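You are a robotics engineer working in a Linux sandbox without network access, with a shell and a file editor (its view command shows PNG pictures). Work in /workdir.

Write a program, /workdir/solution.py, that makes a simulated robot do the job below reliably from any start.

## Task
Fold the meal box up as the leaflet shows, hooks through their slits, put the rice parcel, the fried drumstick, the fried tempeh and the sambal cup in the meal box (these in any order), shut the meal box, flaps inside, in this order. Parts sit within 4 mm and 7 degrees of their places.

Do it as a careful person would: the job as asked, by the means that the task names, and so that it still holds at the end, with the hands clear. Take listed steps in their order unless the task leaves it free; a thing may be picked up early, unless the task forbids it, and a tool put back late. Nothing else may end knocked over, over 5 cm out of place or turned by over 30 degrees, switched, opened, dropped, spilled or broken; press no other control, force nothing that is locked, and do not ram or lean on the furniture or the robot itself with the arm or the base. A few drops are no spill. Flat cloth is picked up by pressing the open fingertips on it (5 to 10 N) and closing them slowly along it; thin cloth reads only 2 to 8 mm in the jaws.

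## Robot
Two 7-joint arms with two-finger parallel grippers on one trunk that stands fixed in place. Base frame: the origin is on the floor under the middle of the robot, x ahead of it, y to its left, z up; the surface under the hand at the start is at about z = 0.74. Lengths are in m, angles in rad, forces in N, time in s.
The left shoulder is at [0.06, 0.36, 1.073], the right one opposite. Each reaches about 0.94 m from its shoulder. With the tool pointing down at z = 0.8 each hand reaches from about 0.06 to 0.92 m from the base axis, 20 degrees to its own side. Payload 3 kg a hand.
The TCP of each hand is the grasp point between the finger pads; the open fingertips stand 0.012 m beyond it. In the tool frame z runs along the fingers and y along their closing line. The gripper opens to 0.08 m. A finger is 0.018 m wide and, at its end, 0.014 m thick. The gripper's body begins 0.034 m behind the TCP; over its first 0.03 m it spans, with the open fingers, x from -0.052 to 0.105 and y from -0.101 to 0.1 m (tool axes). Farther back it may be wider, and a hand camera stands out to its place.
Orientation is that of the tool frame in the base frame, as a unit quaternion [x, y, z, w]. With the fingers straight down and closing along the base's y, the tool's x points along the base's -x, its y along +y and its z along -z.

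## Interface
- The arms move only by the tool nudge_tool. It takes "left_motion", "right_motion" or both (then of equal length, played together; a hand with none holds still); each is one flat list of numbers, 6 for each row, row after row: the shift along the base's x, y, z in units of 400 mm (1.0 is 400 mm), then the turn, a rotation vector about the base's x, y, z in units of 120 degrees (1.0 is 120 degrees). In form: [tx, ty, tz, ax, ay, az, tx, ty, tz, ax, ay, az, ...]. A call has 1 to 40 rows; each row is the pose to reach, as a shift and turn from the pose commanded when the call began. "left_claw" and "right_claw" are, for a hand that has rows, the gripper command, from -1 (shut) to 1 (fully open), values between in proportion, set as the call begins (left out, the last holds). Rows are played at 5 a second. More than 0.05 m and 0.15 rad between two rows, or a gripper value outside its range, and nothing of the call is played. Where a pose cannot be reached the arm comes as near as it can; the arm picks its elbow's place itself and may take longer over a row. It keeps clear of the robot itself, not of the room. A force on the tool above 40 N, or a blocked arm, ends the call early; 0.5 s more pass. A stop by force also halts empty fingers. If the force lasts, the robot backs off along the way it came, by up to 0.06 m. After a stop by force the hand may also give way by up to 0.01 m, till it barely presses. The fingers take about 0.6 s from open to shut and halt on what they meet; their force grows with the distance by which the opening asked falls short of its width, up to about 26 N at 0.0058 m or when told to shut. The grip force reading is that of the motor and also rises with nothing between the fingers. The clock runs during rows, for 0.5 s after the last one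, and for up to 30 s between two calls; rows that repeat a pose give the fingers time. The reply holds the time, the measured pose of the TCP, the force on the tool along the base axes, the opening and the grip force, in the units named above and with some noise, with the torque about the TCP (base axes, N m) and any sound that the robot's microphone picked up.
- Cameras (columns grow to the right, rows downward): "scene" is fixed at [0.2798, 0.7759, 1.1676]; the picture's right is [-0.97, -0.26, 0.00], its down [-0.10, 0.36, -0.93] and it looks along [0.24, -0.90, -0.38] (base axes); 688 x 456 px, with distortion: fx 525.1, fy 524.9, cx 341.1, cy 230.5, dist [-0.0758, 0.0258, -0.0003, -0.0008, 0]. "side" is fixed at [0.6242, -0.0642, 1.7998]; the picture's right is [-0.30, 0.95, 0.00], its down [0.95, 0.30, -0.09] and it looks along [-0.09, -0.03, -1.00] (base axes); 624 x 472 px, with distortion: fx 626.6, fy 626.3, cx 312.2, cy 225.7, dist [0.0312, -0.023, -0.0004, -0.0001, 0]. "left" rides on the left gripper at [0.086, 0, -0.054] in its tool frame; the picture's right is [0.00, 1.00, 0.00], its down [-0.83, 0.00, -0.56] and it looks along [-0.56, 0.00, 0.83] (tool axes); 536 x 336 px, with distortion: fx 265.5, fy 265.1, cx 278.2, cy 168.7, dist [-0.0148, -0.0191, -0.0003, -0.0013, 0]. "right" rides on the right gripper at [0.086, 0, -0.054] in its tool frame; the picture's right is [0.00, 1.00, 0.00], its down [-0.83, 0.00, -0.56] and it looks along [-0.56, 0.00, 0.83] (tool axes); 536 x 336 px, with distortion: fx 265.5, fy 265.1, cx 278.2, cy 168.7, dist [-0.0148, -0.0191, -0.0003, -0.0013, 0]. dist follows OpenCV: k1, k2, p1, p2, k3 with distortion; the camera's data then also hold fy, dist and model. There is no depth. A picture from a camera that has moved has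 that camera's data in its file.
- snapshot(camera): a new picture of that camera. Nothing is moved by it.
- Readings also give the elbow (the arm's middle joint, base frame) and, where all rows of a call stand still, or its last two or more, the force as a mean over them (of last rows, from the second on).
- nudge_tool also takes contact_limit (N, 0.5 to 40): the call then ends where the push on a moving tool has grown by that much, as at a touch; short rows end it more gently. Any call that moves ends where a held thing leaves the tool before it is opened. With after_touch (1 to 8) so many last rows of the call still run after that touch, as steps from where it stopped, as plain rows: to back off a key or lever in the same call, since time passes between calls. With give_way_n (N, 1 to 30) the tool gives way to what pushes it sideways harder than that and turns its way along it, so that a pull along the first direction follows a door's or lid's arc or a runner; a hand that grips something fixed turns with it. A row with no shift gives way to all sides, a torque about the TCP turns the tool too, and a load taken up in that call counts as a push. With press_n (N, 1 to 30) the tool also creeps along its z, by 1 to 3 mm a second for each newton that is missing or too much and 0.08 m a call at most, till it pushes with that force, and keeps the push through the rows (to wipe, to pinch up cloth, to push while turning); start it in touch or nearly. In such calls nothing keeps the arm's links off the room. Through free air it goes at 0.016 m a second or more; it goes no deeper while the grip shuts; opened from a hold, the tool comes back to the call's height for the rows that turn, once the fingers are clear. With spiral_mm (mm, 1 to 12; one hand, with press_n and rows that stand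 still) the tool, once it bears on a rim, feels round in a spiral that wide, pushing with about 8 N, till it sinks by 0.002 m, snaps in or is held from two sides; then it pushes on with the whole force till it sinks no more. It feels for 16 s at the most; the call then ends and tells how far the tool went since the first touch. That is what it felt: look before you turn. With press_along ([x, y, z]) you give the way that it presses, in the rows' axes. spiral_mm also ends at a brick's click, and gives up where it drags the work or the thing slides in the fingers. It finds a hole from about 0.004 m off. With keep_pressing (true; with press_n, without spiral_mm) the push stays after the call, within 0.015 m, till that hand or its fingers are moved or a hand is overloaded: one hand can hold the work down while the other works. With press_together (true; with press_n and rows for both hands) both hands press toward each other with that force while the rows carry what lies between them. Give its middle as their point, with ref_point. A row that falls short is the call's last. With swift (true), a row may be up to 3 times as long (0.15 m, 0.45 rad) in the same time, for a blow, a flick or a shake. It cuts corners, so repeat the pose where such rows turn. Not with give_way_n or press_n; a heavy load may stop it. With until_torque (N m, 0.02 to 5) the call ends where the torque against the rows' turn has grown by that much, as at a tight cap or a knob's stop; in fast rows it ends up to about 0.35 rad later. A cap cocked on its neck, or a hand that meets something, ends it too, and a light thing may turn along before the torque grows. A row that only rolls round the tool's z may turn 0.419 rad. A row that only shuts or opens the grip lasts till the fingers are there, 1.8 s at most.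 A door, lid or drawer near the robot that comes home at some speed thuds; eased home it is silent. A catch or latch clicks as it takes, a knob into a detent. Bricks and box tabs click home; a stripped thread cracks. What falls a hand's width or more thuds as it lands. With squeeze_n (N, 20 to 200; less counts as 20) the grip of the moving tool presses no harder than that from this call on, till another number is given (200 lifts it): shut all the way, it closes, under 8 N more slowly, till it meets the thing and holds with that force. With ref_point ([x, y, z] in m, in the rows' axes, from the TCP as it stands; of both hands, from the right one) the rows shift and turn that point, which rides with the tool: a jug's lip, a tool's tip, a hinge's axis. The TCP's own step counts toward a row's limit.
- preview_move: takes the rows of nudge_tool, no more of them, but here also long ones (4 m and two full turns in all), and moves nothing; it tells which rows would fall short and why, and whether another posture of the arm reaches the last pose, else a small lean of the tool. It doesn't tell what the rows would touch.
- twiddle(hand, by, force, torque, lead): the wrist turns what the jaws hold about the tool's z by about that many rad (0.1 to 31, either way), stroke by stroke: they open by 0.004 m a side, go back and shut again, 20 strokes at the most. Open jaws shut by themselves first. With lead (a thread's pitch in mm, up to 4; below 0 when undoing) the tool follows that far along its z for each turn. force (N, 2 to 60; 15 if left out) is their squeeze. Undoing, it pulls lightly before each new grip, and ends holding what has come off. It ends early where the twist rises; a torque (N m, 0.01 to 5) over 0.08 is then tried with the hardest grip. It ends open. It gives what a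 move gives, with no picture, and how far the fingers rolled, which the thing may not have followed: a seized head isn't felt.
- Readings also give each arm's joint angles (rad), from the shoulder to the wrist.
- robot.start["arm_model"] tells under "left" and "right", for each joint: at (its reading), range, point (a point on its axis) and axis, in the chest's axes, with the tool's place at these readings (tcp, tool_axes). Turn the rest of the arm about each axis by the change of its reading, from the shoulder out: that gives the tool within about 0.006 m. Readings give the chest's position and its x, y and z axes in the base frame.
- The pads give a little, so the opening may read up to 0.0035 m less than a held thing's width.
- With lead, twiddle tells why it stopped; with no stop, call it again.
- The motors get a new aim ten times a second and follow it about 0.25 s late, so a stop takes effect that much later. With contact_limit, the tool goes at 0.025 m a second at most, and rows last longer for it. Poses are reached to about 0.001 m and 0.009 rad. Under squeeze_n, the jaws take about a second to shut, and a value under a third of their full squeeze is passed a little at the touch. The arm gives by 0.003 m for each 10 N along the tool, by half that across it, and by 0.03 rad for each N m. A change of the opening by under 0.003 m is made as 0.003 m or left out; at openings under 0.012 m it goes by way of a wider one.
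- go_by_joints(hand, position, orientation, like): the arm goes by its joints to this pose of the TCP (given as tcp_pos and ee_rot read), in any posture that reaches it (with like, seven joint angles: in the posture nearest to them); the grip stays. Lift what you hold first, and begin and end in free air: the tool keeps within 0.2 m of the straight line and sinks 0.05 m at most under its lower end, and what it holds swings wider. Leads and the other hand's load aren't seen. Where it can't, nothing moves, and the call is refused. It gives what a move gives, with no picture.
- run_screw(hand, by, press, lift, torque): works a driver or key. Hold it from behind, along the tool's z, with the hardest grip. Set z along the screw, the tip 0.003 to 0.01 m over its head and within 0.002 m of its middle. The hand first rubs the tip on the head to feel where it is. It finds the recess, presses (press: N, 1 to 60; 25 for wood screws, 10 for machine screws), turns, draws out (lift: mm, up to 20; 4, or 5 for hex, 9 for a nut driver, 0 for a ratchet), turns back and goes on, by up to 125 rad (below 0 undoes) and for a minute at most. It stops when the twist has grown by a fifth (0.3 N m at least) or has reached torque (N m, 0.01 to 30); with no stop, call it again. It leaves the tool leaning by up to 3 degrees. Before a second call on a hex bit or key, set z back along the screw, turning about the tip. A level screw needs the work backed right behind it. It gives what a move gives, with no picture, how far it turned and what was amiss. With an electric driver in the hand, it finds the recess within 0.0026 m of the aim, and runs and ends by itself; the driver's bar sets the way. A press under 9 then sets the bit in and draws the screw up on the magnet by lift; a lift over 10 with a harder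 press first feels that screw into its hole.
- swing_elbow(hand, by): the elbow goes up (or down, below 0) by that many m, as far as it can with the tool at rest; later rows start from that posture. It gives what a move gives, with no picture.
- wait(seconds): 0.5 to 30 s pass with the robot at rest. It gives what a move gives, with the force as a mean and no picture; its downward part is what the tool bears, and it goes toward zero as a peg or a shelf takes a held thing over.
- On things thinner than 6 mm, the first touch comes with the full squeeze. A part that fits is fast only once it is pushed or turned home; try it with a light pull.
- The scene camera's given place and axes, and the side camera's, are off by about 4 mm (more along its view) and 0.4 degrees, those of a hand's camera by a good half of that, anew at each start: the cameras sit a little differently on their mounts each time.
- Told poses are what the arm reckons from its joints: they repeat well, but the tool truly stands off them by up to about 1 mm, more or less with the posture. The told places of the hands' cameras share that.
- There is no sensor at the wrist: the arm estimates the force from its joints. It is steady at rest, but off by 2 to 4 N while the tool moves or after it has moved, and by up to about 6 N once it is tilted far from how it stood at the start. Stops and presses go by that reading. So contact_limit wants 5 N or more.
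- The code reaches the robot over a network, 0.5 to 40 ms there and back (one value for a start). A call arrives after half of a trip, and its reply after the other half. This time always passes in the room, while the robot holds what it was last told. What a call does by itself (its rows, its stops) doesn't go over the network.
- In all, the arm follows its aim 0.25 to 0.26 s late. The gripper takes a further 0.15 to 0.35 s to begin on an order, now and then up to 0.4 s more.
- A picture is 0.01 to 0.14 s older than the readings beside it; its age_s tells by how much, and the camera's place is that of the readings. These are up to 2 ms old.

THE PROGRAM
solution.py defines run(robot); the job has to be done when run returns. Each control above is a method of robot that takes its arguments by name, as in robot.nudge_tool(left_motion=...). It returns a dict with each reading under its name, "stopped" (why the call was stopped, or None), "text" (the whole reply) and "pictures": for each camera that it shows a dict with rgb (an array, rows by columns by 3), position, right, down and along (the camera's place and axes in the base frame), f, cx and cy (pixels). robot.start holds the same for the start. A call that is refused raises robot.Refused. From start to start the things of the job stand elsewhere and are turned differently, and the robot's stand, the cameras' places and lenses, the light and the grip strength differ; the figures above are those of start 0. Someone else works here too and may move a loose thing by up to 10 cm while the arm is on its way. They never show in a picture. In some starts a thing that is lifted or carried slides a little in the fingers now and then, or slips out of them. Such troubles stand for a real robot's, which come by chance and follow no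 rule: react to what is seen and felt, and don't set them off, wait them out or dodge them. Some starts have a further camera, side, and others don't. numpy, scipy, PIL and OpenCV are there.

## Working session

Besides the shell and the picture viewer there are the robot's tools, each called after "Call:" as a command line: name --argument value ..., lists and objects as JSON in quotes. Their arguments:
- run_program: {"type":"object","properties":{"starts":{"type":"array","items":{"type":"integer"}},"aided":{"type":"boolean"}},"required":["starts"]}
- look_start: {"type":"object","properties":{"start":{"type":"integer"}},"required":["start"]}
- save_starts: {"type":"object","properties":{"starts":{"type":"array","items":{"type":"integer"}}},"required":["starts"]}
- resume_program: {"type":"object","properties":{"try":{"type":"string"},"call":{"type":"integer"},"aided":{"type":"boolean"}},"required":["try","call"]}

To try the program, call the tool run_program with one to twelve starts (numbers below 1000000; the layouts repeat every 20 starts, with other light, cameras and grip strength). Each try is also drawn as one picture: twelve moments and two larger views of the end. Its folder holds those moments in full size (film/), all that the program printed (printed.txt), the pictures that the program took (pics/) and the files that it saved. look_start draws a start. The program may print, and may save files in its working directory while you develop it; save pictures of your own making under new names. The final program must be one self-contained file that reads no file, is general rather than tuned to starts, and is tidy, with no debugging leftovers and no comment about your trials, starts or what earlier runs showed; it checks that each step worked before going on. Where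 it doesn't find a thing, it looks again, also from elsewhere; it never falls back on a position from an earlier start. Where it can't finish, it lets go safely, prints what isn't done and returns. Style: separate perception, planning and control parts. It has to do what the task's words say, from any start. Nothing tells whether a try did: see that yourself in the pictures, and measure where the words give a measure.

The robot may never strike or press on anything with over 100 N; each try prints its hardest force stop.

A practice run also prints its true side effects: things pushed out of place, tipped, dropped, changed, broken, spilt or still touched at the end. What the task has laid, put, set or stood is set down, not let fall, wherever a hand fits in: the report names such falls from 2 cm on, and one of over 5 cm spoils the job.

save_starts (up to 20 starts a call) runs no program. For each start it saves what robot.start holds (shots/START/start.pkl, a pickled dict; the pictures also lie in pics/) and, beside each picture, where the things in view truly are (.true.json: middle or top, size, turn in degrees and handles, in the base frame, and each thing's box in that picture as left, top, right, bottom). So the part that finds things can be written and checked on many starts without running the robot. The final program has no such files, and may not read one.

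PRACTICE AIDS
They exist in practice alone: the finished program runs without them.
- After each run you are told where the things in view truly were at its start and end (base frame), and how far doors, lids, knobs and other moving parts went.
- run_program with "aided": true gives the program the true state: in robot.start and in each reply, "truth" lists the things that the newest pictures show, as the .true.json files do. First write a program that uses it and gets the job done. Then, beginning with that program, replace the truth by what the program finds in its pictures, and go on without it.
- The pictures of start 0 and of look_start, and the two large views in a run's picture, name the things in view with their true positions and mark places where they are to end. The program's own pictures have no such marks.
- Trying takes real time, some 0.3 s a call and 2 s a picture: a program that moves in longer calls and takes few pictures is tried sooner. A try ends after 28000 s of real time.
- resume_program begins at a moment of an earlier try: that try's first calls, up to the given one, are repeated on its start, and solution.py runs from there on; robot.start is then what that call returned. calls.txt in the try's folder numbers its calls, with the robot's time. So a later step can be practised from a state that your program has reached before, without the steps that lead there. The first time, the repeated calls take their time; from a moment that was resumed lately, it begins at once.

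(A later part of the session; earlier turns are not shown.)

```bash
cd /workdir && ls runs | tail -30
```

```text
062_start183
063_start183
064_start183
065_start183
066_start183
067_start183
068_start200
068_start202
068_start203
068_start204
068_start206
068_start207
068_start208
068_start210
068_start212
068_start213
068_start215
068_start219
069_start221
069_start225
069_start226
069_start229
069_start230
069_start231
069_start234
069_start235
069_start236
069_start237
069_start238
069_start255
```

```bash
cd /workdir && cat dev/see.py
```

```text
# ======================================================================================
# Perception
# ======================================================================================

MAP_CELL = 2
MAP_X, MAP_Y = np.arange(200, 1000, MAP_CELL), np.arange(-800, 800, MAP_CELL)
LIGHT, NAVY, ORANGE, BACKGROUND = range(4)
DIRECTIONS = 8


def block(xs, ys, heights):
    """The corners of a block in the tool frame, with its heights taken from the fingertips."""
    return [(x, y, TIP - height) for x in xs for y in ys for height in heights]


def hand_blocks(gap, whole):
    """Convex pieces that cover the fingers, or the whole hand."""
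    fingers = [block((-11, 11), (s * gap / 2 - 2 * s, s * (gap / 2 + 16)), (-1,))
               + block((-12, 12), (s * gap / 2 - 2 * s, s * (gap / 2 + 30)), (36, 46)) for s in (1, -1)]
    body = [block((-32, 32), (-103, 103), (45, 115)), block((-55, 110), (-18, 18), (56, 100)),
            block((-60, 60), (-60, 60), (110, 270))]
    return fingers + body if whole else fingers


class View:
    """A hand camera's picture, freed of distortion, and which of its pixels the robot leaves clear."""

    def __init__(self, hand, picture, mounts, robot_parts, arm_offset):
        self.hand, self.mounts = hand, mounts
        axes = np.column_stack([picture[axis] for axis in ("right", "down", "along")])
        self.told = Pose(1000 * vec(*picture["position"]) + arm_offset, Rotation.from_matrix(axes).as_matrix())
        self.lens = vec((picture["f"], 0, picture["cx"]), (0, picture.get("fy", picture["f"]), picture["cy"]),
                        (0, 0, 1))
        rgb = np.asarray(picture["rgb"], np.float32)
        maps = cv2.initUndistortRectifyMap(self.lens, vec(*picture.get("dist", [0] * 5)), None, self.lens,
                                           rgb.shape[1::-1], cv2.CV_32F)
        self.rgb = cv2.GaussianBlur(cv2.remap(rgb, *maps, cv2.INTER_LINEAR), (0, 0), 0.6)
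        clear = cv2.remap(np.ones(rgb.shape[:2], np.uint8), *maps, cv2.INTER_NEAREST)
        for part in robot_parts:
            clear[self.silhouette([part]) > 0] = 0
        self.clear = cv2.erode(clear, np.ones((7, 7)), borderValue=0)

    @property
    def pose(self):
        return self.told @ self.mounts[self.hand]

    def project(self, points):
        seen = self.pose.inverse().apply(points) @ self.lens.T
        return seen[..., :2] / np.maximum(seen[..., 2:], 5)

    def rays(self, pixels):
        return np.insert(pixels, 2, 1, axis=-1) @ np.linalg.inv(self.lens).T @ self.pose.R.T

    def on_level(self, pixels, z):
        rays = self.rays(pixels)
        return self.pose.p + rays * (z - self.pose.p[2]) / np.minimum(rays[..., 2:], -1e-3)

    def silhouette(self, convex_parts):
        image = np.zeros(self.rgb.shape[:2], np.uint8)
        for part in convex_parts:
            hull = cv2.convexHull(np.round(16 * self.project(part)).astype(np.int32))
            cv2.fillConvexPoly(image, hull, 1, shift=4)
        return image

    def as_map(self, image, level=TABLE):
        """An image of this view laid out on the table, with rows along MAP_X and columns along MAP_Y."""
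        cells = np.column_stack([(0, MAP_CELL, 0), (MAP_CELL, 0, 0), vec(MAP_X[0], MAP_Y[0], level) - self.pose.p])
        to_picture = self.lens @ self.pose.R.T @ cells
        laid = cv2.warpPerspective(image, to_picture, (len(MAP_Y), len(MAP_X)),
                                   flags=cv2.INTER_LINEAR | cv2.WARP_INVERSE_MAP)
        rows, columns = np.ogrid[:len(MAP_X), :len(MAP_Y)]
        laid[to_picture[2, 0] * columns + to_picture[2, 1] * rows + to_picture[2, 2] < 5] = 0
        return laid

    @cached_property
    def edge_maps(self):
        """For each direction, how much each cell of the table's map speaks for an edge near it, or against."""
        plan = cv2.GaussianBlur(self.as_map(self.rgb), (0, 0), 1)
        slope_x, slope_y = np.gradient(plan, axis=(0, 1))
        usual = np.sqrt(cv2.blur(np.sum(slope_x ** 2 + slope_y ** 2, axis=2), (11, 11)) + 2)
        clear, maps = self.as_map(self.clear), []
        for angle in np.arange(DIRECTIONS) * 180 / DIRECTIONS:
            across = np.linalg.norm(slope_x * float(cos(angle)) + slope_y * float(sin(angle)), axis=2)
            along = np.linalg.norm(slope_y * float(cos(angle)) - slope_x * float(sin(angle)), axis=2)
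            sharp = cv2.dilate(np.clip((across - along) / (0.5 + usual), 0, 1), np.ones((3, 3)))
            maps.append(np.pad((cv2.blur(sharp, (3, 3)) - 0.25) * clear, 1))
        return maps

    @cached_property
    def colours(self):
        """Hue, saturation and value, with the grey of the table and the robot taken as neutral."""
        smooth = cv2.GaussianBlur(self.rgb, (0, 0), 0.8)
        grey = (smooth.min(axis=2) > 0.7 * smooth.max(axis=2)) & (smooth.min(axis=2) > 40)
        cast = np.median(smooth[grey] / smooth[grey].mean(axis=1, keepdims=True), axis=0) if grey.any() else 1
        return cv2.split(cv2.cvtColor(smooth / cast / 255, cv2.COLOR_RGB2HSV))

    def coloured(self, hues, saturation):
        hue, strength, value = self.colours
        return ((hue - hues[0]) % 360 < hues[1] - hues[0]) & (strength > saturation) & (value > 0.08) & (self.clear > 0)


def read_at(image, pixels):
    flat = np.clip(pixels, -9, 9999).astype(np.float32).reshape(len(pixels), -1, 2)
    return cv2.remap(image, flat, None, cv2.INTER_LINEAR).reshape(pixels.shape[:-1] + image.shape[2:])


def trace_blank():
    """Points round all panels and slits, as rows of panel number, x, y and outward direction; and a chart of
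    the flat blank that tells the panel at each square millimetre."""
    points, chart = [], np.full((600, 600), len(PANELS), np.uint8)
    for number, panel in enumerate(PANELS.values()):
        for loop, sense in [(panel.outline, 1)] + [(slit, -1) for slit in panel.slits]:
            cv2.fillPoly(chart, [np.round(loop[:, ::-1] + 300).astype(np.int32)], number if sense > 0 else len(PANELS))
            for a, b in zip(loop, np.roll(loop, -1, axis=0)):
                length = np.linalg.norm(b - a)
                normal = vec(b[1] - a[1], a[0] - b[0]) / length
                normal *= sense * np.sign(normal @ (a - loop.mean(axis=0)))
                count = int(length // 3.5)
                points += [(number, *(a + (b - a) * (k + 0.5) / count), *normal) for k in range(count)]
    return np.array(points), chart


RIM, CHART = trace_blank()


class Box:
    """Where the box is believed to be, and how far each crease is believed to be folded."""

    def __init__(self, frame, angles):
        self.frame, self.angles = frame, angles

    def moved(self, x=0, y=0, yaw=0):
        return Box(flat_pose(self.frame.p[0] + x, self.frame.p[1] + y, TABLE, self.frame.yaw + yaw), self.angles)

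    def folded(self, angles):
        return Box(self.frame, {**self.angles, **angles})

    @cached_property
    def placements(self):
        poses = [self.frame @ pose for pose in panel_poses(self.angles).values()]
        return np.array([pose.R for pose in poses]), np.array([pose.p for pose in poses])

    def place(self, panels, flat_points):
        turns, shifts = self.placements
        return np.einsum("nij,nj->ni", turns[panels], flat_points) + shifts[panels]

    def seen_from(self, point):
        """A point in each panel's own frame."""
        turns, shifts = self.placements
        return np.einsum("pi,pij->pj", point - shifts, turns)

    def first_hit(self, origin, rays):
        """The number of the panel that each ray meets first; one past the last panel for none."""
        eyes, rays = self.seen_from(origin)[:, None], rays @ self.placements[0]
        reach = (CARD / 2 - eyes[..., 2]) / (rays[..., 2] + 1e-9)
        cells = np.clip(np.round(eyes + reach[..., None] * rays) + 300, 0, 599).astype(int)
        hit = (CHART[cells[..., 0], cells[..., 1]] == np.arange(len(PANELS))[:, None]) & (reach > 0)
        return np.where(hit.any(axis=0), np.where(hit, reach, np.inf).argmin(axis=0), len(PANELS))


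class Edges:
    """The points of the box's edges at which a view should show a change of colour."""

    def __init__(self, view, box, whole=False):
        panel = RIM[:, 0].astype(int)
        eyes = box.seen_from(view.pose.p)
        outside = [ORANGE if name == "lid" else NAVY for name in PANELS]
        colour = np.append(np.where(eyes[:, 2] > CARD / 2, LIGHT, outside), BACKGROUND)
        cut_shows = np.sum((eyes[panel, :2] - RIM[:, 1:3]) * RIM[:, 3:], axis=1) > 0
        flat = np.column_stack([RIM[:, 1:3], CARD * ((colour[panel] == LIGHT) | (colour[panel] == NAVY) & cut_shows)])
        out = np.insert(RIM[:, 3:], 2, 0, axis=1)
        point = box.place(panel, flat)
        pixel = view.project(point)
        along = view.project(box.place(panel, flat + np.cross(out, (0, 0, 1)))) - pixel
        size = np.linalg.norm(along, axis=1) + 1e-9
        along /= size[:, None]
        normal = along[:, ::-1] * (1, -1)
        normal *= np.sign(np.sum(normal * (view.project(box.place(panel, flat + out)) - pixel), axis=1))[:, None]
        within, beyond = (box.first_hit(view.pose.p, view.rays(pixel + k * normal)) for k in (-2, 2))
        keep = (within == panel) & (colour[beyond] != colour[panel])
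        if not whole:
            keep &= read_at(view.clear, pixel) > 0
        self.view, self.panel, self.flat, self.point = view, panel[keep], flat[keep], point[keep]
        self.pixel, self.along, self.normal = pixel[keep], along[keep], normal[keep]
        self.weight = np.minimum(size[keep], 1)
        self.brightens = ((colour[panel] == NAVY) * 1.0 - (colour[beyond] == NAVY))[keep]

    def contrast(self, offsets):
        """How strongly the colour changes so many pixels out from each point; 1 is a faint edge."""
        if not len(self.pixel):
            return np.zeros((0, len(offsets)))
        centres = (self.pixel[:, None, None] + offsets[:, None, None] * self.normal[:, None, None]
                   + vec(-1.5, 0, 1.5)[:, None] * self.along[:, None, None])
        inner, outer = (read_at(self.view.rgb, centres + k * self.normal[:, None, None]).mean(axis=2) for k in (-1, 1))
        return np.where(self.brightens[:, None] == 0, np.linalg.norm(outer - inner, axis=2) / 10,
                        np.maximum(self.brightens[:, None] * (outer - inner)[..., 0], 0) / 14)

    def support(self):
        """From -1 to 1 for each point, as the picture belies or bears out an edge there."""
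        strength = self.contrast(vec(-0.7, 0, 0.7)).max(axis=1) ** 2
        return self.weight * (strength - 1) / (strength + 1)

    def match(self, reach):
        """How far out from each point the picture's edge lies, and how much that can be trusted."""
        offsets = np.arange(-reach - 1, reach + 1.1, 0.5)
        contrast = ndimage.gaussian_filter1d(self.contrast(offsets), 1, axis=1)
        before, at, after = contrast[:, :-2], contrast[:, 1:-1], contrast[:, 2:]
        merit = at * (at > before) * (at >= after) / (1 + (offsets[1:-1] / reach) ** 2)
        best = np.arange(len(merit)), merit.argmax(axis=1)
        fine = 0.25 * (after - before)[best] / np.maximum((2 * at - before - after)[best], 1e-6)
        trust = self.weight * (merit[best] > 0) * at[best] ** 2 / (at[best] ** 2 + 2)
        return offsets[1:-1][best[1]] + np.clip(fine, -0.5, 0.5), trust

    def shift(self, box, mount=Pose()):
        """How far the points move outward in the picture for another state of the box or the camera's mount."""
        camera = self.view.pose
        points = (camera @ (camera @ mount).inverse()).apply(box.place(self.panel, self.flat))
        return np.sum((self.view.project(points) - self.pixel) * self.normal, axis=1)


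def support(views, box):
    return sum(Edges(view, box).support().sum() for view in views)


def agreement(views, box):
    """From -1 to 1, how well the views bear out this state of the box."""
    return support(views, box) / (20 + sum(Edges(view, box).weight.sum() for view in views))


def search_box(views, box, reach, swing):
    """The best rough place for the box, within reach and swing of where it is believed to be."""
    shifts, found = steps(-reach, reach, 4), []
    for yaw in steps(-swing, swing, 3):
        votes = np.zeros((len(shifts), len(shifts)))
        for view in views:
            edges = Edges(view, box.moved(yaw=yaw), whole=True)
            spots = view.on_level(edges.pixel, TABLE)
            runs = view.on_level(edges.pixel + edges.along, TABLE) - spots
            directions = np.round((heading(runs.T) + 90) * DIRECTIONS / 180).astype(int) % DIRECTIONS
            gains = (view.pose.p[2] - TABLE) / np.maximum(view.pose.p[2] - edges.point[:, 2], 1)
            for spot, direction, gain in list(zip(spots, directions, gains))[::3]:
                if gain < 1.6:
                    rows, columns = (np.clip((spot[k] + gain * shifts - axis[0]) / MAP_CELL + 1.5, 0, len(axis) + 1)
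                                     .astype(int) for k, axis in enumerate((MAP_X, MAP_Y)))
                    votes += view.edge_maps[direction][rows][:, columns]
        row, column = np.unravel_index(votes.argmax(), votes.shape)
        found.append((votes.max(), shifts[row], shifts[column], yaw))
    return box.moved(*max(found)[1:])


def scan_crease(views, box, name, low, high):
    """The box with the one crease at the angle that the views bear out best; in doubt, the believed one."""
    def merit(angle):
        return support(views, box.folded({name: angle})) - min(abs(angle - box.angles[name]) / 15, 1)
    return box.folded({name: max([box.angles[name], *steps(low, high, 140 / PANELS[name].length)], key=merit)})


def small_motion(values):
    return Pose(values[:3], Rotation.from_rotvec(np.radians(values[3:])).as_matrix())


def fit_box(views, box, creases=(), mounts=None):
    """Fit the box's place and the named creases to the edges in the views; with mounts, correct these too."""
    count = 3 + len(creases)
    hands = list(mounts or ())
    doubt = vec(10, 10, 5, *[4] * len(creases), *[2, 2, 3, 0.2, 0.2, 0.2] * len(hands))
    total = np.zeros(len(doubt))

    def changed(step):
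        turned = {name: box.angles[name] + by for name, by in zip(creases, step[3:])}
        return box.moved(*step[:3]).folded(turned), dict(zip(hands, map(small_motion, step[count:].reshape(-1, 6))))

    for reach in [8] * bool(mounts) + [5, 3, 2, 1.5]:
        edges = [Edges(view, box) for view in views]
        offset, trust = np.hstack([each.match(reach) for each in edges])
        slopes = np.column_stack([np.hstack([each.shift(trial, moves.get(each.view.hand, Pose())) for each in edges])
                                  for trial, moves in map(changed, 0.01 * np.eye(len(doubt)))]) / 0.01
        step = np.zeros(len(doubt))
        for _ in range(8):
            weighted = slopes.T * trust / (1 + ((offset - slopes @ step) / (0.4 * reach)) ** 2)
            step = np.linalg.solve(weighted @ slopes + np.diag(doubt ** -2), weighted @ offset - total / doubt ** 2)
        total += step
        box, moves = changed(step)
        for hand, move in moves.items():
            mounts[hand] = mounts[hand] @ move
    return box


def calibrate_camera(views, box, mounts):
    """Correct a camera's mount by its views of the flat blank; returns the blank as it sees it, if they agree."""
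    before, box = dict(mounts), box.folded({"lid": 0})
    for _ in range(3):
        box = fit_box(views, box, mounts=mounts)
    if min(agreement([view], box) for view in views) > 0.2:
        return box
    mounts.update(before)
    return None


def locate_box(views, box, doubts, reach=130, swing=36):
    """The state of the box that the views bear out, or None. Doubts gives ranges for creases that may have moved."""
    def refined(guess):
        for name, (low, high) in doubts.items():
            guess = scan_crease(views, guess, name, low, high)
        return fit_box(views, guess, list({"lid": None, **doubts}))

    found = [refined(fit_box(views, box))]
    if agreement(views, found[0]) < 0.55:
        found.append(refined(fit_box(views, search_box(views, box, reach, swing))))
    best = max(found, key=lambda each: support(views, each))
    return best if agreement(views, best) > 0.2 else None


class Table:
    """The table's front edge, and the room on it that the trays and the leaflet leave."""

    FREE_DEPTH = 315

    def __init__(self, views):
        self.edge = self.find_edge(views)
        taken = sum(view.as_map(np.uint8(view.coloured(*colour))) for view in views for colour in (YELLOW, PINK)) > 0
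        taken = ndimage.binary_opening(taken, iterations=2)
        taken[MAP_X > (self.edge or 0) + self.FREE_DEPTH] = True
        self.room = MAP_CELL * (ndimage.distance_transform_edt(~taken) - ndimage.distance_transform_edt(taken))

    @staticmethod
    def find_edge(views):
        """Of the lines that run right across in front of the robot, the farthest; the others are on the floor."""
        lines, seen = 0, 0
        for view in views:
            plan = cv2.GaussianBlur(view.as_map(np.log(view.rgb + 10)), (0, 0), sigmaX=4, sigmaY=0.7)
            slope = np.linalg.norm(np.gradient(plan, axis=0), axis=2)
            usual = cv2.blur(slope, (1, 15))
            clear = (view.as_map(view.clear) > 0) & (np.abs(MAP_Y) < 450)
            lines = lines | ndimage.maximum_filter1d((slope > 1.7 * usual + 0.004) & clear, 3, axis=0)
            seen = seen | clear
        share = lines.sum(axis=1) / np.maximum(seen.sum(axis=1), 200) * (MAP_X < 600)
        rows = np.flatnonzero((share > 0.55) & (share == ndimage.maximum_filter1d(share, 9)))
        trace_edge(share)  #DEV
        return MAP_X[rows[-1]] if len(rows) else None

    def room_at(self, points):
        return read_at(self.room, (points[..., ::-1] - (MAP_Y[0], MAP_X[0])) / MAP_CELL)


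def correlation(inner, outer, squares, share):
    """How well a likeness image tells a shape, which takes up a share of an area, from the rest of the area."""
    mean = share * inner + (1 - share) * outer
    return (inner - outer) * np.sqrt(share * (1 - share) / (np.maximum(squares - mean ** 2, 0) + 0.001))


class FoodFinder:
    """Finds a food in a view by its silhouette."""

    def __init__(self, view, food):
        self.view, self.food = view, food
        if food.colour:
            self.likeness = ndimage.binary_fill_holes(view.coloured(*food.colour)).astype(np.float32)
        else:
            self.likeness = 0.4 * np.log(view.colours[2] + 0.05) - (view.coloured(*PINK) | view.coloured(*RED))
        self.trays = view.coloured(*YELLOW) | view.coloured(*PINK)
        if food is TEMPEH:
            self.blot_out(FoodFinder(view, DRUMSTICK))

    def blot_out(self, rival):
        """Take a larger food of the same colour out of the likeness."""
        for pose in map(rival.refine, rival.candidates(True)):
            if rival.merit(pose) > 0.7:
                self.likeness[sum(rival.surround(pose)) > 0] = 0

    def surround(self, pose):
        """The food's silhouette, and a band round it."""
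        shape = self.view.silhouette([pose.apply(part) for part in self.food.parts])
        margin = max(2, round(5 * self.view.lens[0, 0] / np.linalg.norm(pose.p - self.view.pose.p)))
        grown = cv2.dilate(shape, cv2.getStructuringElement(cv2.MORPH_ELLIPSE, (2 * margin + 1,) * 2))
        return shape & self.view.clear, (grown - shape) & self.view.clear

    def merit(self, pose):
        shape, band = self.surround(pose)
        inner, outer = cv2.countNonZero(shape), cv2.countNonZero(band)
        if min(inner, outer) < 60:
            return 0
        mean, spread = cv2.meanStdDev(self.likeness, mask=shape | band)
        return correlation(cv2.mean(self.likeness, shape)[0], cv2.mean(self.likeness, band)[0],
                           (mean ** 2 + spread ** 2).item(), inner / (inner + outer))

    def refine(self, pose):
        merit = self.merit(pose)
        moves = np.vstack([np.eye(3), -np.eye(3)]) * (1, 1, 1.5 * (self.food is not CUP))
        for size in (4, 4, 2, 2, 2, 1, 1, 1, 0.5, 0.5):
            for x, y, yaw in size * moves:
                trial = pose @ flat_pose(x, y, 0, yaw)
                merit, pose = max((merit, pose), (self.merit(trial), trial), key=lambda each: each[0])
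        return pose

    def candidates(self, allowed):
        """The likeliest rough poses on the allowed cells of the map."""
        level = TABLE + TRAY_FLOOR + self.food.height / 2
        plan = self.view.as_map(self.likeness, level)
        allowed = allowed & (cv2.erode(self.view.as_map(self.view.clear, level), np.ones((19, 19))) > 0)
        yaws, merits = np.arange(0, self.food.period, 15), []
        for yaw in yaws:
            shape = np.zeros((61, 61), np.float32)
            for part in self.food.parts:
                cells = (part @ turn("z", yaw).T)[:, 1::-1] / MAP_CELL + 30.5
                cv2.fillConvexPoly(shape, cv2.convexHull(cells.astype(np.int32)), 1)
            whole = cv2.dilate(shape, cv2.getStructuringElement(cv2.MORPH_ELLIPSE, (9, 9)))
            means = [cv2.filter2D(image, -1, kernel / kernel.sum())
                     for image, kernel in ((plan, shape), (plan, whole - shape), (plan ** 2, whole))]
            merits.append(correlation(*means, shape.sum() / whole.sum()) * allowed)
        best, turned = np.max(merits, axis=0), yaws[np.argmax(merits, axis=0)]
        peaks = np.argwhere((best == ndimage.maximum_filter(best, 15)) & (best > 0.3))
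        return [flat_pose(MAP_X[row], MAP_Y[column], TABLE + TRAY_FLOOR, turned[row, column])
                for row, column in sorted(peaks, key=lambda cell: -best[tuple(cell)])[:4]]

    def on_tray(self, pose):
        return cv2.mean(np.uint8(self.trays), self.surround(pose)[1])[0] > 0.25

    def find(self, allowed):
        """The poses, on a tray or on the table, at which the food may be, each with a rating."""
        poses = [pose if self.on_tray(pose) else self.refine(pose.shifted(z=-TRAY_FLOOR))
                 for pose in map(self.refine, self.candidates(allowed))]
        trace_food(self, poses)  #DEV
        return {pose: self.merit(pose) + 0.2 * self.on_tray(pose) for pose in poses if self.merit(pose) > 0.55}


def best_rated(ratings):
    return max(ratings, key=ratings.get, default=None)


def cells_near(point, reach):
    return np.hypot(MAP_X[:, None] - point[0], MAP_Y - point[1]) < reach
```

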